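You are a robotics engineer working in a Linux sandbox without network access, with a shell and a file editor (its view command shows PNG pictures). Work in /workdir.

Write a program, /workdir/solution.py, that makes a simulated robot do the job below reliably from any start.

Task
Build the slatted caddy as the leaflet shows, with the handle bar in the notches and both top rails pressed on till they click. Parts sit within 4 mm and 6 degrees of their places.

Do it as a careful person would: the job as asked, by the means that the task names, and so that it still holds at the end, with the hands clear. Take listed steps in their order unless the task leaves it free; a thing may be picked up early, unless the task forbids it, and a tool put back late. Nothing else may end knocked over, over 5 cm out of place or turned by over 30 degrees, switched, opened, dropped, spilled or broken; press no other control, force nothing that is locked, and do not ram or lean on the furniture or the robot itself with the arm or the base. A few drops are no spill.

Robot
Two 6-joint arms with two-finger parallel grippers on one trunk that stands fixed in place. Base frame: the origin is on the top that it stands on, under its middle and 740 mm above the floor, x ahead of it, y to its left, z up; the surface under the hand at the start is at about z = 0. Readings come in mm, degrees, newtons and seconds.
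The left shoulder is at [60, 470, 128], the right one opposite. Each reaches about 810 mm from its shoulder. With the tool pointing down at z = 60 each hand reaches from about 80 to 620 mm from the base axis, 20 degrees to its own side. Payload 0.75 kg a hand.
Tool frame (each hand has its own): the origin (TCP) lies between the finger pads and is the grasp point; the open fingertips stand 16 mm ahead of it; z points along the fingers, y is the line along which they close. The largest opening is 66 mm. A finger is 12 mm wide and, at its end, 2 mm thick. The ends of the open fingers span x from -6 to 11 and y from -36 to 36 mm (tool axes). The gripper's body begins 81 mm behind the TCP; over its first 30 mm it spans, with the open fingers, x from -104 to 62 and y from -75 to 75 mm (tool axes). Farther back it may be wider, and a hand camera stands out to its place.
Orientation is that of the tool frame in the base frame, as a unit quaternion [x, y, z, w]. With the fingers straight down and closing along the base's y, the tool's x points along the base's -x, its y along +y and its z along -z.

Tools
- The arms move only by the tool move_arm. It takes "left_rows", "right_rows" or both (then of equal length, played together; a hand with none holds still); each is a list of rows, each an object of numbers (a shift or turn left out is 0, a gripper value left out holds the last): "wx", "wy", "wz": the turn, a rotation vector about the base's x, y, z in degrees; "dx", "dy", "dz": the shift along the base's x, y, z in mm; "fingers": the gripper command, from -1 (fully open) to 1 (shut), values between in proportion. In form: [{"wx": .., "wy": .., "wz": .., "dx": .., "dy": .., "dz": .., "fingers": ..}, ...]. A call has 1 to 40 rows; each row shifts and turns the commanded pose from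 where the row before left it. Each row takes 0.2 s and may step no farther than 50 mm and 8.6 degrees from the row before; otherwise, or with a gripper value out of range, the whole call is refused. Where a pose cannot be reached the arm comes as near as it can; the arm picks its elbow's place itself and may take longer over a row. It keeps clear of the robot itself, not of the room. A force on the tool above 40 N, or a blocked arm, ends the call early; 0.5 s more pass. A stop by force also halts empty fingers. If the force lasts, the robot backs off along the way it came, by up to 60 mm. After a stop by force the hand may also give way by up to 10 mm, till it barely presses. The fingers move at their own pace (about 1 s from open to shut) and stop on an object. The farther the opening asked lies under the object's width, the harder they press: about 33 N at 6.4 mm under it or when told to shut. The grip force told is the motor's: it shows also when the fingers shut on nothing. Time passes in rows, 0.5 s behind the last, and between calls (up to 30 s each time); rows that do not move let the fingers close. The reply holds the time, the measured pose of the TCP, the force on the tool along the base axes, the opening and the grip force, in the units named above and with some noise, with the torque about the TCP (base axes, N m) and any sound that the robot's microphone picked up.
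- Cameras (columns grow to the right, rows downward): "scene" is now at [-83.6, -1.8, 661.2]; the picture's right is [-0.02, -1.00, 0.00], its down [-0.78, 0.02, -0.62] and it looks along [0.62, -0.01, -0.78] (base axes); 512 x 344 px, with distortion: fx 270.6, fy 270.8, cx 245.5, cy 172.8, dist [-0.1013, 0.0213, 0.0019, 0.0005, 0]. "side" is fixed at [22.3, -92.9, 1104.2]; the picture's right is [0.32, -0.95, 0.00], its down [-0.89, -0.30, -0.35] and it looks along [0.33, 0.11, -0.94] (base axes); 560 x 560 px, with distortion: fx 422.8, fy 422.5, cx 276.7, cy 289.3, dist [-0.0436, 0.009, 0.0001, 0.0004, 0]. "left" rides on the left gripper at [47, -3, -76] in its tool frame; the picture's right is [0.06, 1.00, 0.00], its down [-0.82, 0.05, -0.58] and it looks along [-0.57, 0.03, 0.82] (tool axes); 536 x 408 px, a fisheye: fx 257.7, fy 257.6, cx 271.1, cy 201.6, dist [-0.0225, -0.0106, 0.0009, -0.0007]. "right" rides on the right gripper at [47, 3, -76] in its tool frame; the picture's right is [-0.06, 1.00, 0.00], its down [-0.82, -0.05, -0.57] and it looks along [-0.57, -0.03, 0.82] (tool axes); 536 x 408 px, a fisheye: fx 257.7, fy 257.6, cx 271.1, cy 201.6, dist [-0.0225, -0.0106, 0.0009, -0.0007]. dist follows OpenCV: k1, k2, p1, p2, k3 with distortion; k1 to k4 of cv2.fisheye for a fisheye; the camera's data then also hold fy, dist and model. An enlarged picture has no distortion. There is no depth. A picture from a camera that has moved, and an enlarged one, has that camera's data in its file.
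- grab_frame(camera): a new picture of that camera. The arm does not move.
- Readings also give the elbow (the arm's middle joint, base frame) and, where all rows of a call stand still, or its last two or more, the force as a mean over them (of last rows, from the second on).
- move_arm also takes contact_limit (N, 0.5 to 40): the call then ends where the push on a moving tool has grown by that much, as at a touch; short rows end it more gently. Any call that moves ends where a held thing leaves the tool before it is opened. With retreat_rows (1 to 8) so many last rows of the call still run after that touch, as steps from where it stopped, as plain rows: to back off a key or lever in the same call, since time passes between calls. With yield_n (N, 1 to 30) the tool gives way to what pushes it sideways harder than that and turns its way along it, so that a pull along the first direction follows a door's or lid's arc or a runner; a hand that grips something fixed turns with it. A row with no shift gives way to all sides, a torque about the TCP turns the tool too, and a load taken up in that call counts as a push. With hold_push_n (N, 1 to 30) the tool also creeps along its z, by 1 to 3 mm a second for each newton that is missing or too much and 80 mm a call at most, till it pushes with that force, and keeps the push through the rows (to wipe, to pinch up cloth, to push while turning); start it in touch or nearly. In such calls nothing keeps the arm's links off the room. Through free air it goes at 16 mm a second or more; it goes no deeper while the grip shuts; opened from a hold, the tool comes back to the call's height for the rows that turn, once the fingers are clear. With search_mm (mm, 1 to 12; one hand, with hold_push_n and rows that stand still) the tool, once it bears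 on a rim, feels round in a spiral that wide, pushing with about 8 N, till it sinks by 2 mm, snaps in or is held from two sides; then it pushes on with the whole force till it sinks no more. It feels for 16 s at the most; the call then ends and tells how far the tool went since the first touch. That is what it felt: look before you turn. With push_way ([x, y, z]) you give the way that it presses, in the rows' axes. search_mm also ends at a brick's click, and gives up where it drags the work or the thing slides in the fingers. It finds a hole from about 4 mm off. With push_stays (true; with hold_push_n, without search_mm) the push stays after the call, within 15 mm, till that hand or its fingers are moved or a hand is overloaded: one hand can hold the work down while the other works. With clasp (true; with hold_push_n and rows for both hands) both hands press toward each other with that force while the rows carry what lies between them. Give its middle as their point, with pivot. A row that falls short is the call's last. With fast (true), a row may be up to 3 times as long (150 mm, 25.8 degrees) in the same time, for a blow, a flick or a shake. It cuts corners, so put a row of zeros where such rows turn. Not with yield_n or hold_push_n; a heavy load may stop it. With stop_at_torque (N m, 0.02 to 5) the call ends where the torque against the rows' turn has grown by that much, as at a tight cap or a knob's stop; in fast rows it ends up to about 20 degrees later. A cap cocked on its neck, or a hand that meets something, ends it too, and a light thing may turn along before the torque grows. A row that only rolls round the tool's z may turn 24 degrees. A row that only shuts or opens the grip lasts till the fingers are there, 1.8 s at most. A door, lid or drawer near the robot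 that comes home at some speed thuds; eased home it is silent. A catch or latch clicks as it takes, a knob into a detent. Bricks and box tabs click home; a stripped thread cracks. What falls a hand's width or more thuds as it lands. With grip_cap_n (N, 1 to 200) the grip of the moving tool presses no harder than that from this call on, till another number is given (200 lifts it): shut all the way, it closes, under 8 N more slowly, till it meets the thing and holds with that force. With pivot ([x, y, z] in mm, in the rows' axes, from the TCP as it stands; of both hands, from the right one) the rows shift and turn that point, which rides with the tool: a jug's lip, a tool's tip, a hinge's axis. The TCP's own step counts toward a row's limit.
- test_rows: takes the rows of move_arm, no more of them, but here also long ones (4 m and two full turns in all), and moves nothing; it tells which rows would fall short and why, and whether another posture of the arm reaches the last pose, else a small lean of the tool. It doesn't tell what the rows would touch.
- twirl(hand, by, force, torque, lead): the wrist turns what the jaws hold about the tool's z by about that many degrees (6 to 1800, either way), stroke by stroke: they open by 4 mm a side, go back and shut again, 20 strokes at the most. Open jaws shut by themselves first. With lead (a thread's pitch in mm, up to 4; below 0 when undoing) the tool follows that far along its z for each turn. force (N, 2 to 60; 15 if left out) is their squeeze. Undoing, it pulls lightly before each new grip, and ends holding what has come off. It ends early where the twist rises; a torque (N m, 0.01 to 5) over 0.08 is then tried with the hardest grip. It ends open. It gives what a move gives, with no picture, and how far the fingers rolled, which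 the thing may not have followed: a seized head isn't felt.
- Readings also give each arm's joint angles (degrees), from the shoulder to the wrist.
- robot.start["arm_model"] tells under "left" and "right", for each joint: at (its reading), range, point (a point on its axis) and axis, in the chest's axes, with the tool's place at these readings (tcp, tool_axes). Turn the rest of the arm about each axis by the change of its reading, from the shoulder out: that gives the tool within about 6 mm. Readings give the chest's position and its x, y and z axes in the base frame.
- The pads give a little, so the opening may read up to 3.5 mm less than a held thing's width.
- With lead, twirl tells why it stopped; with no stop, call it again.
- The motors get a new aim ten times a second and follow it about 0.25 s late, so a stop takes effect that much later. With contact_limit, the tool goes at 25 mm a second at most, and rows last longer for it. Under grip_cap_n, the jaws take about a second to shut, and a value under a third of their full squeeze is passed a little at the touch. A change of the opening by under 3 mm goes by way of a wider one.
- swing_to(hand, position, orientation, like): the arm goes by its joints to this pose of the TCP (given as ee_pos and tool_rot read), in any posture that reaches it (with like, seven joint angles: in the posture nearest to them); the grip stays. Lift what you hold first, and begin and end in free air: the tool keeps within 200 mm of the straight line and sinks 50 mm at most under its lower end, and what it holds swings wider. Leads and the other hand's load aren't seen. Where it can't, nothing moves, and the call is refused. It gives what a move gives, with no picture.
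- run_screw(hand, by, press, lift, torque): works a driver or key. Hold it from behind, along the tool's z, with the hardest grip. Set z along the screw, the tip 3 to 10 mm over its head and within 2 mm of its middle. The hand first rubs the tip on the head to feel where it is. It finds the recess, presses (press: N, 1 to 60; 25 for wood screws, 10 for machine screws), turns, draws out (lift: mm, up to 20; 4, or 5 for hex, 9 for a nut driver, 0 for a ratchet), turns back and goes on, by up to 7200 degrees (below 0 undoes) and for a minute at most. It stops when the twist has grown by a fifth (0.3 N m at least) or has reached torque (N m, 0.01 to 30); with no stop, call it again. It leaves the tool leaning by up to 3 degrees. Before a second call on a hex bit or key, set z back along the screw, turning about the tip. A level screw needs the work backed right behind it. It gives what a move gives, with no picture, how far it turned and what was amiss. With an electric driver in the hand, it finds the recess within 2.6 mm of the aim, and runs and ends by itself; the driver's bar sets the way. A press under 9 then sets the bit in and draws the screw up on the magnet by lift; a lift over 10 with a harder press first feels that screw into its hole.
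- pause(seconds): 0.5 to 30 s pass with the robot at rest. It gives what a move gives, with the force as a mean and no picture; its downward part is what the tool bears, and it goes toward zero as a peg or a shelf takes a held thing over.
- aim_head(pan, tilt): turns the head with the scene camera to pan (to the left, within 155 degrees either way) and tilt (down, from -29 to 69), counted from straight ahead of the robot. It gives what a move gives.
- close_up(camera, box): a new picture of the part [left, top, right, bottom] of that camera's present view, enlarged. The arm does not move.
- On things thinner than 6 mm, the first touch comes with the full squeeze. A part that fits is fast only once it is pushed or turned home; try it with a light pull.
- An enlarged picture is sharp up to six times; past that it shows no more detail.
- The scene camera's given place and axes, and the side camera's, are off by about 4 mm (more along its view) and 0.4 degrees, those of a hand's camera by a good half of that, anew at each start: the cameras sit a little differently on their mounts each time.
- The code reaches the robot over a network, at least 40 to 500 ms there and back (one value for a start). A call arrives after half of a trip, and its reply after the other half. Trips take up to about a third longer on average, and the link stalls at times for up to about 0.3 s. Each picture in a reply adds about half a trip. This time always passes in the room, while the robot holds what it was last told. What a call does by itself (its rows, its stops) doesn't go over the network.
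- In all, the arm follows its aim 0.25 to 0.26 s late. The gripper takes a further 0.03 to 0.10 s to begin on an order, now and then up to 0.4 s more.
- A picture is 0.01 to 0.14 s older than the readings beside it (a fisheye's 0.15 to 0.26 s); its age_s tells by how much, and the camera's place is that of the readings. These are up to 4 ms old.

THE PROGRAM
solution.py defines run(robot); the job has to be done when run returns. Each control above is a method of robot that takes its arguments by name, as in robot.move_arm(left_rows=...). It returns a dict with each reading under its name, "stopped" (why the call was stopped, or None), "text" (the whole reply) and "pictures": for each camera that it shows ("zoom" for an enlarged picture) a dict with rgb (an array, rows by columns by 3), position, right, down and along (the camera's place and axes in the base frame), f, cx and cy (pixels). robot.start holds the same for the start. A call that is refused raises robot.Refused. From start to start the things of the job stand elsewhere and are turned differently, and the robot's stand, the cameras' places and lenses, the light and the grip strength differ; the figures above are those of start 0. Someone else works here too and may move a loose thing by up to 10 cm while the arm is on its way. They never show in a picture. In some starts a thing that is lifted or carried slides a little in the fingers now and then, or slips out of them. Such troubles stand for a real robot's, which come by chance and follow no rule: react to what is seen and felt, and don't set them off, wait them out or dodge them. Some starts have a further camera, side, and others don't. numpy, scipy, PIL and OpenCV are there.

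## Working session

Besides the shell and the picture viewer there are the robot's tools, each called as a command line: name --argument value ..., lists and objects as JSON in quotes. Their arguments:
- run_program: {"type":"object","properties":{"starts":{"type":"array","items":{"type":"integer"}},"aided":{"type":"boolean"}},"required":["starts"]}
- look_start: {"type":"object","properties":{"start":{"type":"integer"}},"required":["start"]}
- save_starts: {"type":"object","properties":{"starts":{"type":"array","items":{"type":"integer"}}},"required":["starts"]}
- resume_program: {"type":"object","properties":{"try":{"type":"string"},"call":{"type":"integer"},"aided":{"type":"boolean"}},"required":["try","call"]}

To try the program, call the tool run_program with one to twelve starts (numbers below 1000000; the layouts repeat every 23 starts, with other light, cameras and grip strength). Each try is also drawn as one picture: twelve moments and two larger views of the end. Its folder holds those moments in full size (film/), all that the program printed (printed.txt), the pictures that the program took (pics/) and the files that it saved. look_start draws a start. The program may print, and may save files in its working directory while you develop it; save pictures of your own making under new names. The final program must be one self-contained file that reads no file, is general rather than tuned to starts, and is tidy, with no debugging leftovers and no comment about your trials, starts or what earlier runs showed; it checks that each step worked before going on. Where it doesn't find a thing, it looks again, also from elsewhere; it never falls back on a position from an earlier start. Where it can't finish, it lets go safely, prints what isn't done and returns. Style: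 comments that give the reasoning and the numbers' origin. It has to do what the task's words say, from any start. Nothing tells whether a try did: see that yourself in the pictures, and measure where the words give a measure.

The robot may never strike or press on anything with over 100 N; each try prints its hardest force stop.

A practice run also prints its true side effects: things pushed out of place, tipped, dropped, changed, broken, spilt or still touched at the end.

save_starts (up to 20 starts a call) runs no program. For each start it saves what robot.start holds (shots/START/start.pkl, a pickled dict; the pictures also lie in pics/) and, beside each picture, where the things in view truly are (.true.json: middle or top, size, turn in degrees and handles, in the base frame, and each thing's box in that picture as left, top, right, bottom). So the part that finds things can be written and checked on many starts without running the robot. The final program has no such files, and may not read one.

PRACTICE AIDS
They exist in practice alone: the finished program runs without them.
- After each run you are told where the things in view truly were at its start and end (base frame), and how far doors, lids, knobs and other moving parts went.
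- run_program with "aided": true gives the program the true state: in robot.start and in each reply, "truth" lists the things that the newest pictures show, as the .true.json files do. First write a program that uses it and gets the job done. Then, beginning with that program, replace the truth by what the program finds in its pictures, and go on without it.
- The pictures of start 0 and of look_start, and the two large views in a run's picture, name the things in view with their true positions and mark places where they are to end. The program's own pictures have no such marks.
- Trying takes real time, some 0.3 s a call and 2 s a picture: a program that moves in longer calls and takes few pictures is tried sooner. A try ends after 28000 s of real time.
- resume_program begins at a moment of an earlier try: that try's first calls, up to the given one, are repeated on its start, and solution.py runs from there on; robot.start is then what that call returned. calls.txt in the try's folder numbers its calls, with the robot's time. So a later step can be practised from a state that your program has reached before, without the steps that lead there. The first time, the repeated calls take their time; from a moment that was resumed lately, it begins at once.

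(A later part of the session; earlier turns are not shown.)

```bash
cd /workdir && cat dev/p2_vision.py
```

```text
# ----------------------------------------------------------------------------------- seeing

class Picture:
    """An enlarged, hence undistorted, picture. camera.at() gives the camera's true pose."""

    def __init__(self, data, camera):
        self.camera, self.f = camera, data["f"]
        self.centre = np.array([data["cx"], data["cy"]])
        self.size = np.array(data["rgb"].shape[1::-1])
        rgb = cv2.GaussianBlur(data["rgb"].astype(np.float32), (0, 0), 0.7)
        self.light = rgb.mean(2)
        # Wood is the only warm thing on the teal table, in sun and in shade alike.
        warm = rgb[..., 0] - rgb[..., 1:].mean(2)
        self.warmth = warm / (self.light + 15)
        self.layers = np.dstack([self.light, warm, cv2.GaussianBlur(self.light, (0, 0), 3) + 15])

    def pixels(self, points):
        """Of points in the camera's frame."""
        return points[..., :2] / np.maximum(points[..., 2:], 1e-3) * self.f + self.centre

    def shows(self, pixels, border=3):
        return ((pixels > border) & (pixels < self.size - 1 - border)).all(-1)

    def steps(self, pixels, normals, reach, free):
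        """The four clearest edges within reach along each normal: offsets and strengths (0..1).

        A free rim, which has no wood behind it, must be a fall in warmth. That ignores shadows
        and grain. Any other edge is wood on wood and may be a step of either kind and sign.
        """
        span = np.arange(-int(reach.max()) - 2, int(reach.max()) + 2.1, 0.5)
        line = pixels[:, None] + span[:, None] * normals[:, None]
        along = normals[:, None, ::-1] * (1, -1)
        profile = np.mean([cv2.remap(self.layers, (line + k * along).astype(np.float32), None,
                                     cv2.INTER_LINEAR, borderMode=cv2.BORDER_REPLICATE)
                           for k in (-1.5, 0, 1.5)], 0)
        light, warm = np.moveaxis(np.gradient(profile[..., :2], 0.5, axis=1) / profile[..., 2:], 2, 0)
        step = np.where(free[:, None], -warm, np.hypot(0.6 * light, warm))
        before, step, after, span = step[:, :-2], step[:, 1:-1], step[:, 2:], span[1:-1]
        peak = (step > before) & (step >= after) & (np.abs(span) < reach[:, None])
        offset = span + 0.25 * (before - after) / np.minimum(before - 2 * step + after, -1e-9)
        # Grain and noise change by about 1 % a pixel, a clear edge by 6 % or more.
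        step = np.maximum(step * peak - 0.008, 0)
        strength = step / (step + 0.04)
        best = np.argsort(-strength * np.exp(-(span / reach[:, None]) ** 2), axis=1)[:, :4]
        return np.take_along_axis(offset, best, 1), np.take_along_axis(strength, best, 1)


class Edges:
    """The model edges that a picture should show, and the steps found near each point."""

    def __init__(self, world, picture, things, state, root, spread):
        camera = picture.camera.at(state)
        bodies = world.bodies(state)
        others = [body for body in bodies if body[2].wooden and body[0] not in things]
        nudged = state + 0.01 * root.T  # for the slopes, by each independent error in turn
        to_camera = inv(picture.camera.at(nudged))
        columns = []
        for number, thing in enumerate(things):
            shape, frame = thing.shape, thing.at(state)
            view = inv(camera) @ frame
            points, out, facing, rim = shape.outline(inv(view)[:3, 3])
            seen = moved(view, points)
            pixels, scale = picture.pixels(seen), picture.f / np.maximum(seen[:, 2], 1)
            i = np.flatnonzero(facing & (seen[:, 2] > 20) & picture.shows(pixels))
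            corner = shape.points[i] + 0.3 * (shape.faces[0][i] + shape.faces[1][i])
            i = i[cast(bodies, camera[:3, 3], moved(frame, corner))[0] > 0.999]
            beside = points[i] + out[i] * (1.2 + 1.5 / scale[i, None])
            depth, warm = cast(bodies, camera[:3, 3], moved(frame, beside))
            way = picture.pixels(moved(view, points[i] + shape.ways[i])) - pixels[i]
            normal = unit(way)[:, ::-1] * (1, -1)
            outward = picture.pixels(moved(view, beside)) - pixels[i]
            normal *= np.where((normal * outward).sum(1) < 0, -1, 1)[:, None]
            shifts = picture.pixels(moved(to_camera @ thing.at(nudged), points[i])) - pixels[i]
            # An edge is left out where something nearer crowds it, or where the rim of other
            # wood runs close behind it: the two would be mixed up.
            behind = [cast(others, camera[:3, 3], moved(frame, points[i] + k * (beside - points[i])))[1]
                      for k in (-1.2, 0, 1.2)]
            keep = (depth > 0.98) & (np.any(behind, 0) == np.all(behind, 0))
            columns.append([column[keep] for column in (
                pixels[i], normal, scale[i], rim[i], rim[i] & ~warm, np.full(len(i), number),
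                1000 * number + shape.edge[i], (shifts * normal).sum(-1).T / 0.01,
                np.minimum(norm(way) / scale[i], 1))])
        (self.pixels, self.normals, self.scale, self.rim, self.free, self.owner, self.edge,
         self.slopes, self.stretch) = (np.concatenate(column) for column in zip(*columns))
        self.trust = np.where(self.free, 1.0, np.where(self.rim, 0.5, 0.2)) * self.stretch
        if len(self.pixels):
            self.reach = np.minimum(3 * spread * norm(self.slopes) + 3 + self.scale, 90)
            self.offsets, self.strengths = picture.steps(
                self.pixels, self.normals, self.reach, self.free)

    def pull(self, shift, slack):
        """For points shifted along their normals: how well a step lies within slack (mm) of
        each, where it lies, and that slack in pixels."""
        width = np.hypot(slack * self.scale, 0.8)
        near = self.strengths * np.exp(-0.5 * ((self.offsets - shift[..., None]) / width[:, None]) ** 2)
        return near.sum(-1), (near * self.offsets).sum(-1) / (near.sum(-1) + 1e-12), width

    def search(self, error, spread):
        """The best step of the errors, by narrowing in from 48 starts, as the nearest edges
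        need not be the right ones. Only the eight ways that move the edges most are tried."""
        ways = np.linalg.svd(self.slopes, full_matrices=False)[2][:8]
        slopes, before = self.slopes @ ways.T, ways @ error
        steps = spread * np.random.default_rng(0).normal(size=(48, len(ways)))
        steps[0] = 0
        widest = max(0.6 * spread * np.median(norm(slopes) / self.scale), 0.8)
        for slack in np.geomspace(widest, 0.5, 10):
            match, target, width = self.pull(steps @ slopes.T, slack)
            # Points along one edge are not independent: a third of them count.
            weighted = (self.trust / 3 * match / (match + 0.15) / width ** 2)[..., None] * slopes
            steps = np.linalg.solve(np.eye(len(ways)) + slopes.T @ weighted,
                                    (target[:, None] @ weighted - before).swapaxes(1, 2))[..., 0]
        match = self.pull(steps @ slopes.T, 0.5)[0]
        score = np.log1p(match / 0.15) @ self.trust / 3 - 0.5 * norm(steps + before) ** 2
        return steps[score.argmax()] @ ways

    def refine(self, error):
        """Least-squares step of the errors, and the information that the picture gives."""
        step = np.zeros(len(error))
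        group = np.unique(self.edge, return_inverse=True)[1]
        member = np.eye(group.max() + 1)[group].T
        # Light on the bevel shifts a whole edge by some tenths of a mm, least so a free rim.
        bias = np.hypot(np.where(self.free, 0.25, np.where(self.rim, 0.4, 0.8)) * self.scale, 0.25)
        for slack in 0.6, 0.4, 0.3, 0.3:
            match, target, _ = self.pull(self.slopes @ step, slack)
            weight = self.trust * match ** 2 / (match ** 2 + 0.1) / 0.6 ** 2
            shared = member * weight * bias
            shared /= np.sqrt(1 + shared @ bias)[:, None]
            common = shared @ self.slopes
            information = self.slopes.T * weight @ self.slopes - common.T @ common
            gain = self.slopes.T @ (weight * target) - common.T @ (shared @ target)
            step = np.linalg.solve(np.eye(len(error)) + information, gain - error)
        return step, information

    def support(self, step, which):
        """The share of these points' rims that the picture bears out (NaN if there are few)."""
        match = self.pull(self.slopes @ step, 0.6)[0]
        weight = (self.trust * self.rim * which) ** 2
        if weight.sum() < 2:
            return np.nan
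        # A short edge tells nearly as much as a long one.
        weight /= np.sqrt(3 + np.bincount(self.edge)[self.edge])
        return weight @ np.minimum(match / 0.25, 1) / weight.sum()


def cast(bodies, eye, points):
    """Along the sight lines through the points: where the first body is met (1 is at the
    point, inf nowhere), and whether that body is warm in colour."""
    depth, warm = np.full(len(points), np.inf), np.zeros(len(points), bool)
    for _, frame, shape in bodies:
        start, rays = (eye - frame[:3, 3]) @ frame[:3, :3], (points - eye) @ frame[:3, :3]
        i = np.arange(len(points))
        if distance(start, shape.hull[None]) > 0:
            i = i[entry(start, rays, shape.hull[None]) < depth]
        met = entry(start, rays[i], shape.boxes)
        i, met = i[met < depth[i]], met[met < depth[i]]
        depth[i], warm[i] = met, shape.warm
    return depth, warm


def grown(mask, by):
    return cv2.dilate(mask.astype(np.uint8), np.ones((2 * by + 1, 2 * by + 1))) > 0


def look_up(image, pixels):
    return cv2.remap(image, pixels.astype(np.float32), None, cv2.INTER_LINEAR)


def woodiness(tint):
    """From -1 to 1. Grey is about 0.25 warmer than the table, the palest wood 0.35."""
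    return np.clip((tint - 0.28) / 0.08, -1, 1)


class Thing:
    """Anything with an uncertain pose: a nominal pose on a parent (None is the table), and six
    errors in the parent's axes that live in the world's state."""

    def __init__(self, world, kind):
        self.world, self.kind, self.shape = world, kind, SHAPES.get(kind)
        self.errors = world.add_errors(np.zeros(6))
        self.parent = self.nominal = None
        self.support = np.nan  # in the last picture that it was matched in
        self.last_place = None  # once it is lost

    def put(self, parent, nominal, sigmas):
        self.parent, self.nominal = parent, nominal
        self.world.forget(self.errors, np.zeros(6))
        if nominal is not None:
            self.loosen(sigmas)

    def loosen(self, sigmas):
        """Allows for shifts along and turns about its own axes; in a hand, the tool's."""
        frame, held = self.local(), self.parent in self.world.arms
        axes, lever = (np.eye(3), frame[:3, 3]) if held else (frame[:3, :3].T, np.zeros(3))
        ways = np.block([[axes, 0 * axes], [np.radians(np.cross(axes, lever)), axes]])
        self.world.loosen(self.errors, np.diag(sigmas) @ ways)

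    def local(self, state=None):
        return changed(self.nominal, (self.world.state if state is None else state)[..., self.errors])

    def at(self, state=None):
        return self.parent.at(state) @ self.local(state) if self.parent else self.local(state)

    def corners(self):
        return moved(self.at(), self.shape.corners)

    @property
    def known(self):
        return self.nominal is not None and (not self.parent or self.parent.known)


class World:
    """The Kalman filter over all errors, and the bodies that hide and block."""

    def __init__(self):
        self.state, self.covariance = np.zeros(0), np.zeros((0, 0))
        self.things, self.arms = [], []
        self.clicks = 0  # rails heard to snap on, less those heard to pop off

    def add_errors(self, sigmas):
        errors = len(self.state) + np.arange(len(sigmas))
        self.state = np.pad(self.state, (0, len(sigmas)))
        self.covariance = np.pad(self.covariance, (0, len(sigmas)))
        self.loosen(errors, sigmas)
        return errors

    def add(self, kind):
        self.things.append(Thing(self, kind))
        return self.things[-1]

    def loosen(self, errors, spread):
        """spread holds a sigma for each error, or a row for each way in which they change."""
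        ways = np.diag(spread) if np.ndim(spread) == 1 else spread
        self.covariance[np.ix_(errors, errors)] += ways.T @ ways

    def forget(self, errors, sigmas, keep=0.0):
        """Lets the errors fade to the share keep, towards a fresh spread of sigmas."""
        self.state[errors] *= keep
        self.covariance[errors] *= keep
        self.covariance[:, errors] *= keep
        self.loosen(errors, np.multiply(sigmas, np.sqrt(1 - keep ** 2)))

    def bodies(self, state=None):
        """Owner, pose and shape of all that is known to be there."""
        things = [(thing, thing.at(state), thing.shape) for thing in self.things if thing.known]
        return things + [(None, pose(), POLE)] + [
            body for arm in self.arms for body in arm.bodies(state)]

    def on(self, parent):
        return [thing for thing in self.things if thing.parent is parent and thing.known]

    def fit(self, picture, things, least=0.6):
        """Matches the things' edges in the picture. Returns the share of their rims that is
        found, and takes the fit into the state if that share is at least least."""
        values, vectors = np.linalg.eigh(self.covariance)
        root = (vectors * np.sqrt(np.maximum(values, 0)))[:, values > 1e-8]
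        error = np.zeros(root.shape[1])  # in standard deviations
        for thing in things:
            thing.support = np.nan
        for spread in 1.0, 0.35, 0.0:
            edges = Edges(self, picture, things, self.state + root @ error, root, spread)
            if len(edges.pixels) < 10:
                return 0.0
            step, information = (edges.search(error, spread), None) if spread else edges.refine(error)
            error += step
        for number, thing in enumerate(things):
            thing.support = edges.support(step, edges.owner == number)
        support = np.nan_to_num(edges.support(step, True))
        if support >= least:
            self.state = self.state + root @ error
            self.covariance = root @ np.linalg.solve(np.eye(len(error)) + information, root.T)
        return support

    def track(self, thing, pictures, spreads, least=0.0, arm=None):
        """Fits a thing that may have moved by one of these spreads. A wider one offers more
        false edges, so it has to explain the pictures clearly better. Returns the support,
        which is NaN if the thing is hidden; below least, nothing is learnt.

        With the wider spreads the arm is doubted too: in a new posture it can be a centimetre
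        from where the filter has it."""
        before, best, things = (self.state, self.covariance), None, self.group(thing)
        for spread in spreads:
            self.state, self.covariance = (one.copy() for one in before)
            thing.loosen(spread)
            if arm and best:
                self.loosen(arm.rest, 7 * UNMODELLED)
            supports = []
            for picture in pictures:
                support = self.fit(picture, things)
                supports += [support] * any(np.isfinite(one.support) for one in things)
            support = np.mean(supports) if supports else np.nan
            if best is None or support > best[0] + 0.08:
                best = support, self.state, self.covariance
            if not best[0] < 0.9:
                break
        support, self.state, self.covariance = best
        if least and not support >= least:
            self.state, self.covariance = before
        return support

    def group(self, thing):
        """The wooden things that move as one with this thing."""
        return [one for one in (thing, *self.on(thing)) if one.shape.wooden]

    def expect(self, picture):
        """Per pixel: the depth of the known body that shows (inf if none does), whether that is
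        wooden, whether a stray part could be told there (not beyond the table, nor before the
        leaflet, which has pictures of the parts), and how much warmer than the table it is."""
        camera, bodies = picture.camera.at(), self.bodies()
        eye, shape = camera[:3, 3], -(-picture.size[::-1] // 2)
        pixels = 2 * grid(*map(np.arange, shape))[:, ::-1] + 0.5
        ahead = moved(camera, np.c_[(pixels - picture.centre) / picture.f, np.ones(len(pixels))])
        depth, wooden = cast(bodies, eye, ahead)
        floor = eye + (ahead - eye) * eye[2] / np.maximum(eye[2] - ahead[:, 2:], 1e-6)
        table = np.isinf(depth) & (distance(floor, TABLE[None]) < 1)
        sheet = [(None, frame, ROUND_LEAFLET) for _, frame, one in bodies if one is SHAPES["leaflet"]]
        plain = (table | np.isfinite(depth)) & (cast(sheet, eye, ahead)[0] >= depth)
        warmth = picture.warmth[::2, ::2].ravel()
        tint = picture.warmth - (np.percentile(warmth[table], 35) if table.any() else 0)
        return *(cv2.resize(one.reshape(shape).astype(np.float32), picture.size,
                            interpolation=cv2.INTER_NEAREST) for one in (depth, wooden, plain)), tint

    def tint(self, picture):
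        """Per pixel, how much warmer than the table it is; NaN where a known body shows."""
        depth, _, _, tint = self.expect(picture)
        return np.where(grown(np.isfinite(depth), 2), np.nan, tint)

    def guesses(self, picture, evidence, inner, outer, spots, yaws):
        """Poses on the table, best first, that put the inner points on evidence (-1..1) and
        the outer ones off it."""
        view, evidence = inv(picture.camera.at()), np.nan_to_num(evidence)

        def mean(frames, points):
            return look_up(evidence, picture.pixels(moved(view @ frames, points))).mean(1)

        middle = (inner - inner.mean(0))[::4] * (0.3, 0.3, 1) + inner.mean(0)
        spots = spots[np.argsort(-mean(on_table(*spots.T, 0), middle))[:800]]
        frames = on_table(*spots.T[..., None], yaws)
        scores = np.concatenate([mean(row, inner) - 0.5 * mean(row, outer) for row in frames])
        frames = frames.reshape(-1, 4, 4)
        while scores.max() > 0.3:  # of 1.5 for a thing in full view
            best = frames[scores.argmax()]
            yield best
            scores[(norm(frames[:, :2, 3] - best[:2, 3]) < 25)
                   & (np.abs(sin(heading(frames) - heading(best))) < 0.25)] = 0

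    def guess_wood(self, picture, points, rest):
        """Likely poses of a lost thing with these inner points, lying turned by rest."""
        points = moved(rest, points)
        low, high = points.min(0) - 14, points.max(0) + 14
        ring = fill([box((low[0], high[0]), (low[1], high[1]), (5, 5))], 12)
        ring = ring[((ring == low) | (ring == high)).any(1)]
        evidence = woodiness(self.tint(picture))
        spots = grid(*[np.arange(*span, 9) for span in TABLE.T[:2]])
        for frame in self.guesses(picture, evidence, points, ring, spots, np.arange(0, 180, 6)):
            yield frame @ rest

    def guess_leaflet(self, picture):
        """The leaflet is only an obstacle. Its lower part, which stands out against the table,
        places it well enough. It faces the robot, and wood before it says nothing."""
        tint, rest = self.tint(picture), about(Y, LEAFLET_LEAN)
        evidence = np.where(tint > 0.45, 0, np.clip((tint - 0.14) / 0.07, -1, 1))
        inner = moved(rest, grid([0], np.linspace(-204, 204, 13), [6, 16, 50, 85, 120]))
        outer = np.r_[moved(rest, grid([0], [-232, -218, 218, 232], [6, 30, 60, 90])),
                      grid([-20, -8], np.linspace(-204, 204, 13), [0])]
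        spots = grid(np.arange(350, 650, 10), np.arange(-300, 300, 12))
        for frame in self.guesses(picture, evidence, inner, outer, spots, np.arange(-24, 25, 3)):
            yield frame @ rest


class Clues:
    """The wood and the edges in a picture that nothing known explains."""

    def __init__(self, world, picture):
        self.picture, self.camera = picture, picture.camera.at()
        depth, wooden, plain, tint = world.expect(picture)
        wood = woodiness(tint)
        wood = np.where(grown(wooden, 2), np.minimum(wood, 0) + 0.05, wood)
        # A plane's inverse depth is linear in the picture, so any bend in it is a known edge.
        bends = np.abs(cv2.Laplacian(self.camera[2, 3] / depth[::2, ::2], -1)) > 2e-4
        known = grown(cv2.resize(bends.astype(np.uint8), picture.size), 1)
        gy, gx = np.gradient(picture.layers[..., :2] * (0.6, 1), axis=(0, 1)) / picture.layers[..., 2:]
        # Doubling a gradient's angle makes it the same for both signs of a step.
        lines = ((gx + 1j * gy) ** 2).sum(-1)
        lines *= ~known / (np.abs(lines) + 0.02 ** 2)
        self.sharp = np.dstack([wood, lines.real, lines.imag]).astype(np.float32) * plain[..., None]
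        self.evidence, self.depth = self.sharp, np.minimum(depth, 1e4)

    def blur(self, size):
        """By so many mm on the table."""
        self.evidence = cv2.GaussianBlur(self.sharp, (0, 0), max(size * self.picture.f / self.camera[2, 3], 1))

    def places(self, random, count):
        """Random places just over the table, most of them where the clues are."""
        odds = (self.sharp[..., 0].clip(0) + norm(self.sharp[..., 1:]) + 0.01).astype(float)
        pixels = np.c_[np.divmod(random.choice(odds.size, count, p=odds.ravel() / odds.sum()),
                                 odds.shape[1])[::-1]]
        rays = np.c_[(pixels - self.picture.centre) / self.picture.f, np.ones(count)] @ self.camera[:3, :3].T
        return self.camera[:2, 3] + rays[:, :2] * (self.camera[2, 3] - 30) / np.maximum(-rays[:, 2:], 0.1)

    def score(self, frames, shape, points, areas):
        """In square mm of unexplained wood; a mm of clear edge counts as 12."""
        views = inv(self.camera) @ frames
        sight = unit(inv(views)[:, :3, 3])

        def sample(points):
            seen = moved(views, points)
            pixels = self.picture.pixels(seen).clip(-9, 9999)
            shown = seen[..., 2] < look_up(self.depth, pixels) + 3
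            return look_up(self.evidence, pixels) * shown[..., None], pixels, seen[..., 2]

        wood = (sample(points)[0][..., 0] * (sight @ areas.T).clip(0)).sum(1)
        found, pixels, depth = sample(shape.points[::2])
        way = self.picture.pixels(moved(views, shape.points[::2] + shape.ways[::2])) - pixels
        way = (way[..., 0] + 1j * way[..., 1]) * depth / self.picture.f
        across = -way ** 2 / (np.abs(way) + 1e-9)
        facing = np.maximum(*(sight @ face[::2].T for face in shape.faces)) > 0
        edges = (found[..., 1] * across.real + found[..., 2] * across.imag) * facing
        return wood + 12 * edges @ (2 * np.maximum(np.abs(shape.ways[::2]) @ shape.size / 30, 3))


class FallenSearch:
    """Looks for a part that may lie anyhow: on the table, or on or against other things.

    A candidate is a place (x, y), a yaw, a pitch and a roll; it is lowered until it rests on
    something, and scores for the clues that it explains.
    """
    CELL = 2.0  # of the map of heights

    def __init__(self, world, pictures, shape):
        self.shape, self.clues = shape, [Clues(world, picture) for picture in pictures]
        spans = [np.arange(*span, self.CELL) for span in TABLE.T[:2]]
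        solid = [body for body in world.bodies() if body[0] not in world.arms]
        met = cast(solid, 1e6 * Z, grid(*spans, [0]))[0]
        self.relief = (1e6 * (1 - met)).clip(0).reshape(len(spans[0]), -1).T.astype(np.float32)

        # Points on the hull's six faces, each with its share of the area along its normal.
        points, areas = [], []
        for axis, side in product(range(3), (0, 1)):
            face = shape.hull.copy()
            face[:, axis] = shape.hull[side, axis]
            points.append(grid(*[np.linspace(*span, 2 * int(np.ptp(span) / 8) + 3)[1::2] for span in face.T]))
            share = (2 * side - 1) * shape.size.prod() / shape.size[axis] / len(points[-1])
            areas.append(np.tile(share * np.eye(3)[axis], (len(points[-1]), 1)))
        solid = distance(np.vstack(points), shape.boxes) < 4.5  # not in a notch
        self.points, self.areas = np.vstack(points)[solid], np.vstack(areas)[solid]

    def rest(self, candidates):
        x, y, yaw, pitch, roll = candidates.T
        frames = on_table(x, y, yaw) @ about(Y, pitch) @ about(X, roll)
        # Slimmed by 2 mm, a part finds its way into a slot or up to a wall.
        skin = moved(frames, self.points * (1 - 4 / self.shape.size))
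        under = look_up(self.relief, (skin[..., :2] - TABLE[0, :2]) / self.CELL)
        lowest = moved(frames, self.shape.corners)[..., 2].min(1)
        frames[:, 2, 3] = np.maximum((under - skin[..., 2]).max(1) + 2, -lowest)
        return frames

    def score(self, frames):
        scores = [one.score(frames, self.shape, self.points, self.areas) for one in self.clues]
        return np.mean(scores, 0) - 5 * frames[:, 2, 3]  # things tend to lie low

    def guesses(self, favoured=()):
        """Poses, best first, from many random walks uphill in ever sharper pictures. The
        favoured poses, in grooves or on pegs, are too narrow for a walk to find."""
        random, count = np.random.default_rng(0), 6000
        places = np.vstack([one.places(random, count // len(self.clues)) for one in self.clues])
        tilted = random.random((count, 2)) < (0.25, 0.5)
        tilts = np.where(tilted, random.normal(size=(count, 2)) * (25, 90), (0, 90))
        candidates = np.c_[places, 360 * random.random(count), tilts]
        for keep, size in (600, 10), (150, 6), (60, 3.5), (30, 2), (30, 1):
            for one in self.clues:
                one.blur(0.4 * size)
            scores = self.score(self.rest(candidates))
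            best = self.distinct(self.rest(candidates), scores, keep, size)
            candidates, scores = candidates[best], scores[best]
            for _ in range(12):
                # Most steps change only some of the five numbers, as ridges are narrow.
                shape = (1200 // len(best), *candidates.shape)
                steps = random.normal(size=shape) * (random.random(shape) < 0.5) * (1, 1, 1.2, 1.2, 3)
                tried = (candidates + size * steps).reshape(-1, 5)
                found = self.score(self.rest(tried)).reshape(shape[:2])
                better = found.max(0) > scores
                winners = tried.reshape(shape)[found.argmax(0), np.arange(len(best))]
                candidates[better], scores[better] = winners[better], found.max(0)[better]
        frames = np.array([*self.rest(candidates), *favoured])
        bonus = np.where(np.arange(len(frames)) < len(candidates), 1, 1.3)
        frames = np.r_[frames, frames @ about(X, 180)]  # the notch may be on the other side
        scores = self.score(frames) * np.r_[bonus, 0.98 * bonus]
        best = self.distinct(frames, scores, 3, 8)
        debug("fallen", *[(frames[i, :3, 3].round().tolist(), frames[i, 2, :3].round(1).tolist(), round(scores[i]), int(i % len(bonus) >= len(candidates))) for i in best])  #D
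        return frames[best][scores[best] > 600]

    def distinct(self, frames, scores, count, apart):
        """The best few whose boxes differ by more than apart."""
        extent = frames[:, :3, :3] * self.shape.size ** 0.5 @ frames[:, :3, :3].swapaxes(1, 2)
        marks, chosen = np.c_[frames[:, :3, 3], 4 * extent.reshape(-1, 9)], []
        for i in np.argsort(-scores):
            if len(chosen) < count and (not chosen or norm(marks[chosen] - marks[i]).min() > apart):
                chosen.append(i)
        return np.array(chosen)
```

```bash
cd /workdir && cat dev/p3_arm.py
```

```text
# ----------------------------------------------------------------------------------- moving

class Trouble(Exception):
    """A step did not work out; the builder looks round and tries again."""


def camera_pose(data):
    axes = Rotation.from_matrix(np.array([data["right"], data["down"], data["along"]]).T)
    return pose(data["position"], axes.as_rotvec(degrees=True))


def levers(q):
    """Gravity's lever on each joint, in link lengths."""
    upper, fore = sin(q[..., 1] + 11), sin(q[..., 1] + q[..., 2])
    none = np.zeros_like(fore)
    return np.stack([none, upper + fore, fore, none, sin(q[..., [1, 2, 4]].sum(-1)), none], -1)


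def sag(q):
    """How far gravity holds each joint off its aim, from commands compared with readings."""
    upper, fore = sin(q[..., 1] + 11), sin(q[..., 1] + q[..., 2])
    return np.multiply.outer(upper, [0, 1.16, 0, 0, 0, 0]) + np.multiply.outer(
        fore, [0, 0.73, 0.55, 0, 0, 0])


def friction(q):
    """How far each joint stops short of its aim. It grows with the joint's load."""
    return 0.44 * np.abs(sag(q)) + [0.18, 0, 0, 0.03, 0.03, 0]


UNMODELLED = np.array([0.8, 0.8, 0.8, 0.2, 0.2, 0.2])  # what joint offsets don't explain
PARK = np.array([-25.0, -25, 105, 0, 100, 0])  # high and turned outwards: it hides no part


class Arm(Chain):
    """One arm: where it truly is, and moves that make up for its soft, sticky joints.

    q is the joints' reading and goal the reading that is wanted. The command is ahead of the
    goal by the sag, by lead (friction, the way each joint last went) and by a learnt trim.
    """

    def __init__(self, robot, world, side):
        super().__init__(side)
        self.robot, self.world, self.side = robot, world, side
        # The task tells of 2 to 6 degrees at the hand; pictures put nearly all at the wrist.
        self.offsets = world.add_errors([0.5, 0.5, 0.5, 2.5, 2.5, 2.5])
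        self.give = world.add_errors([0, 0.4, 0.4, 0, 0.5, 0])
        self.rest = world.add_errors(UNMODELLED)
        self.q = None
        self.read(robot.start)
        self.camera = Thing(world, "camera")
        mount = inv(self.tool(self.q)) @ camera_pose(robot.start["pictures"][side])
        self.camera.put(self, mount, [2, 2, 2, 0.25, 0.25, 0.25])
        self.command = self.tool(self.q)
        self.goal, self.lead, self.trim = self.q, np.zeros(6), np.zeros(6)
        self.known = True
        world.arms.append(self)

    def read(self, reply):
        """Takes in a reply's readings. The unmodelled error changes over some 15 cm."""
        self.opening = reply[self.side + "_opening"]
        self.force = np.array(reply.get(self.side + "_mean force", reply[self.side + "_force"]))
        heard = " ".join(re.findall("heard:.*", reply["text"]))
        self.world.clicks += heard.count("snap") - heard.count("pop")
        turn = Rotation.from_quat(reply[self.side + "_tool_rot"]).as_rotvec(degrees=True)
        reading = pose(reply[self.side + "_ee_pos"], turn)
        if self.q is not None:
            step = change(self.tool(self.q), reading)
            self.world.forget(self.rest, UNMODELLED, np.exp(-norm(step[:3]) / 150 - norm(step[3:]) / 60))
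        self.q = self.solve(reading)

    def misread(self, q, state):
        return state[..., self.offsets] + state[..., self.give] * (levers(q) - levers(PARK))

    def at(self, state=None):
        """The tool's true pose."""
        state = self.world.state if state is None else state
        return changed(self.tool(self.q + self.misread(self.q, state)), state[..., self.rest])

    def joints(self, tool):
        """The reading at which the tool truly has this pose."""
        q = self.solve(changed(tool, -self.world.state[self.rest]))
        return q - self.misread(q, self.world.state)

    def bodies(self, state=None):
        upper, fore, _ = self.links(self.q)
        tool, foot = self.at(state), pose(self.shoulder * (1, 1, 0))
        return [(None, foot, PEDESTAL), (self, upper, UPPER_ARM), (self, fore, FOREARM),
                (self, tool, WRIST), (self, tool, finger_shape(self.opening))]

    @property
    def load(self):
        return next(iter(self.world.on(self)), None)

    def clearance(self, q, opening, skip=(), floor=True):
        """For each reading q, the room that would be left round the arm and its load."""
        _, fore, tool = self.links(q + self.misread(q, self.world.state))
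        parts = [(tool, fill(finger_shape(opening).boxes, 14), 0), (tool, fill(WRIST.boxes, 25), 5),
                 (fore, fill(FOREARM.boxes, 45), 10)]
        if self.load and self.load not in skip:
            parts.append((tool @ self.load.local(), fill(self.load.shape.boxes, 14), 0))
        points = np.concatenate([moved(frame, cloud) for frame, cloud, _ in parts], -2)
        margin = np.concatenate([np.full(len(cloud), extra) for _, cloud, extra in parts])
        # Fingertips may come close to the table.
        room = np.minimum(points[..., 2] + (3 if floor else 20), 40)
        for owner, frame, shape in self.world.bodies():
            if owner is None or owner not in (self, self.load, *skip):
                local = moved(inv(frame), points)
                near = distance(local, shape.hull[None]) < room
                room[near] = np.minimum(room[near], distance(local[near], shape.boxes))
        return (room - margin).min(-1)

    def rows(self, poses):
        """Rows from the present command through the poses, within a row's limits."""
        rows, last = [], self.command
        for one in poses:
            step, last = change(last, one), one
            count = 1 + int(max(norm(step[:3]) / 49, norm(step[3:]) / 8.4))
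            rows += count * [dict(zip(("dx", "dy", "dz", "wx", "wy", "wz"), (step / count).tolist()))]
        return rows

    def send(self, rows, **options):
        reply = self.robot.move_arm(**{self.side + "_rows": rows}, **options)
        self.read(reply)
        return reply["stopped"]

    def follow(self, path, pressing=False, **options):
        """Moves the goal through the path of readings. Returns why it was stopped, or None.
        When pressing, the arm may touch something, so nothing is learnt from where it ends."""
        aims, last = [], self.goal
        for q in path:
            moving = np.abs(q - last) > 0.05
            self.lead = np.where(moving, friction(q) * np.sign(q - last), self.lead)
            last = np.where(moving, q, last)
            aims.append(q + self.lead + self.trim - sag(q))
        if not pressing:
            # The motors' aims are only renewed once the command is 1 mm or 0.6 degrees away.
            # A last flick of the roll joint renews them without moving the TCP.
            aims.insert(-1, aims[-1] + (0, 0, 0, 0, 0, 1.4))
        poses = self.tool(aims)
        rows = self.rows(poses) + 2 * [{"dz": 0.0}]  # two still rows let the wrist settle
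        passed, self.command, self.goal = np.r_[self.command[None], poses], poses[-1], path[-1]
        for first in range(0, len(rows), 40):
            stopped = self.send(rows[first:first + 40], **options)
            if stopped:
                self.resume(passed, stopped)
                return stopped
        if not pressing:
            self.trim, self.goal = self.trim + self.goal - self.q, self.q
        return None

    def resume(self, passed, stopped):
        """After a stop the command is the measured pose, or the nearest one on the rows' line."""
        self.command = self.tool(self.q)
        if "row's line" in stopped:
            line = np.array([changed(a, share * change(a, b)) for a, b in zip(passed, passed[1:])
                             for share in np.linspace(0, 1, 12)])
            self.command = line[norm(line[:, :3, 3] - self.command[:3, 3]).argmin()]
        self.goal = self.q
        self.lead = self.solve(self.command) - self.q - self.trim + sag(self.q)

    def swing(self, q):
        """A move with an absolute command, which clears any error in keeping count of the rows."""
        self.command = self.tool(q - sag(q))
        self.read(self.robot.swing_to(
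            hand=self.side, position=self.command[:3, 3].tolist(), like=np.insert(q, 2, 0).tolist(),
            orientation=Rotation.from_matrix(self.command[:3, :3]).as_quat().tolist()))
        self.goal, self.lead, self.trim = self.q, q - self.q, np.zeros(6)

    def line(self, tool, pace):
        """Readings along the straight way from the goal to a true pose, pace mm a row."""
        start, end = self.tool(self.goal), self.tool(self.joints(tool))
        step = change(start, end)
        count = int(max(norm(step[:3]), 4 * norm(step[3:])) / pace) + 1
        path = self.solve(changed(start, np.outer(np.arange(1, count + 1) / count, step)))
        if joint_room(path).min() < 0:
            raise Trouble(f"the {self.side} arm can't reach so far")
        return path

    def go(self, tool, pace=12, **options):
        """A straight move through free air."""
        stopped = self.follow(self.line(tool, pace), **options)
        if stopped or np.abs(self.trim).max() > 3:
            raise Trouble(f"the {self.side} arm was held up ({stopped})")

    def travel(self, q, skip=()):
        """A long move in joint space, bent upwards or inwards as far as obstacles ask for."""
        def path(bend, shares):
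            return self.goal + np.outer(shares, q - self.goal) + np.outer(sin(180 * shares), bend)

        bends = np.array([[0, -up, up - out, 0, out, 0] for up, out in [
            (0, 0), (4, 4), (8, 10), (20, 8), (16, 20), (35, 10), (45, 25)]])
        best, most = None, -np.inf
        for bend in bends:
            ways = path(bend, np.linspace(0, 1, 25))
            room = self.clearance(ways, self.opening, skip)
            # Where the ends themselves are tight, the way need be no freer near them.
            wanted = np.minimum(22, np.minimum(room[0] + np.arange(25) * 3,
                                               room[-1] + np.arange(25)[::-1] * 3) - 2)
            spare = min((room - wanted).min(), joint_room(ways).min(), 0)
            if spare > most:
                best, most = bend, spare
            if spare == 0:
                break
        tools = self.tool(path(best, np.linspace(0, 1, 25)))
        steps = np.array([change(a, b) for a, b in zip(tools, tools[1:])])
        count = 3 + int(max(norm(steps[:, :3]).sum() / 24, norm(steps[:, 3:]).sum() / 4.5))
        eased = (1 - np.cos(np.pi * np.arange(1, count + 1) / count)) / 2
        stopped = self.follow(path(best, eased))
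        if stopped or np.abs(self.trim).max() > 3:
            raise Trouble(f"the {self.side} arm was held up ({stopped})")

    def by_wrist(self, point, moves, frame):
        """Steps of the wrist's joints that move a point of the tool frame by dx, dy and a yaw in
        a frame's axes. The big joints stick and jump by a millimetre or two; the wrist runs freely."""
        now, *turned = inv(frame) @ self.tool(self.q + np.eye(7, 6, -1)[[0, 4, 5, 6]]) @ pose(point)
        slopes = np.array([change(now, one)[[0, 1, 5]] for one in turned])
        return moves @ inv(slopes) @ np.eye(6)[3:]

    def settle(self, tool, within, point=(0, 0, 0), frame=np.eye(4)):
        """Brings a point of the tool frame to where this tool pose has it, within so many mm
        across a frame's z. The wrist does the last bit, which tilts the tool by under a degree."""
        for attempt in range(4):
            off = change(*inv(frame) @ self.tool([self.q, self.joints(tool)]) @ pose(point))
            if attempt < 2 and (abs(off[2]) > 2 or norm(off[:2]) > 2 + within or norm(off[3:5]) > 1):
                step = self.joints(tool) - self.q
                step[:3] *= np.abs(step[:3]) > 0.1
            elif norm(off[:2]) > within or abs(off[5]) > within / 2:
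                step = self.by_wrist(point, off[[0, 1, 5]], frame).clip(-1.5, 1.5)
            else:
                return
            self.follow([self.q + step])

    def lifted(self, heights):
        """The goals that lie so far straight above the present one."""
        goal = self.tool(self.goal + self.misread(self.goal, self.world.state))
        return self.joints(raised(changed(goal, self.world.state[self.rest]), heights))

    def shift(self, height, pace):
        """Moves the goal up or down, whatever the tool touches."""
        count = int(abs(height) / pace) + 1
        return self.follow(self.lifted(np.linspace(0, height, count + 1)[1:]), pressing=True)

    def wriggle(self, drop, sink, point, sway):
        """Goes down by drop, and then by sink while a point of the tool frame swings round
        three times in a growing ellipse, up to sway across the fingers and half that along."""
        shares = np.r_[np.zeros(3), np.linspace(0, 1, 22)[1:], 1, 1]
        heights = -np.r_[np.linspace(0, drop, 4)[1:], drop + sink * shares[3:]]
        size = sway * shares * np.r_[np.ones(24), 0.5, 0]
        across = unit(self.at()[:3, 1] * (1, 1, 0))
        moves = (np.outer(size * sin(1080 * shares + 90), across)
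                 + np.outer(size * sin(1080 * shares) / 2, np.cross(Z, across)))
        return self.follow(self.lifted(heights) + self.by_wrist(point, moves, pose()), pressing=True)

    def push(self, force, depth):
        """Presses down till it takes this force, or by depth at most. The arm gives by 0.4 to
        1.4 mm a newton, so that no step overshoots by much."""
        while self.force[2] < force and depth > 0:
            step = min(np.clip(0.5 * (force - self.force[2]), 3, 6), depth)
            depth -= step
            if self.shift(-step, 2.5):
                break

    def fingers(self, opening):
        self.send([{"fingers": float(np.clip(1 - opening / 33, -1, 1))}])

    def refuses(self, q):
        """Whether the robot's own check (reach, and keeping clear of itself) fails at reading q."""
        above = self.solve(raised(self.tool(q), 100))
        last, rows = self.command, []
        for one in self.tool(np.r_[np.linspace(self.q, PARK, 4), np.linspace(PARK, above, 5), [q]]):
            step, last = change(last, one), one
            rows.append(dict(zip(("dx", "dy", "dz", "wx", "wy", "wz"), step.tolist())))
        text = self.robot.test_rows(**{self.side + "_rows": rows})["text"]
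        short = re.search(rf"short: row [\d, ]*\b{len(rows)}\b", text)
        return bool(short) and "other arm" not in text  # that one will have made way
```

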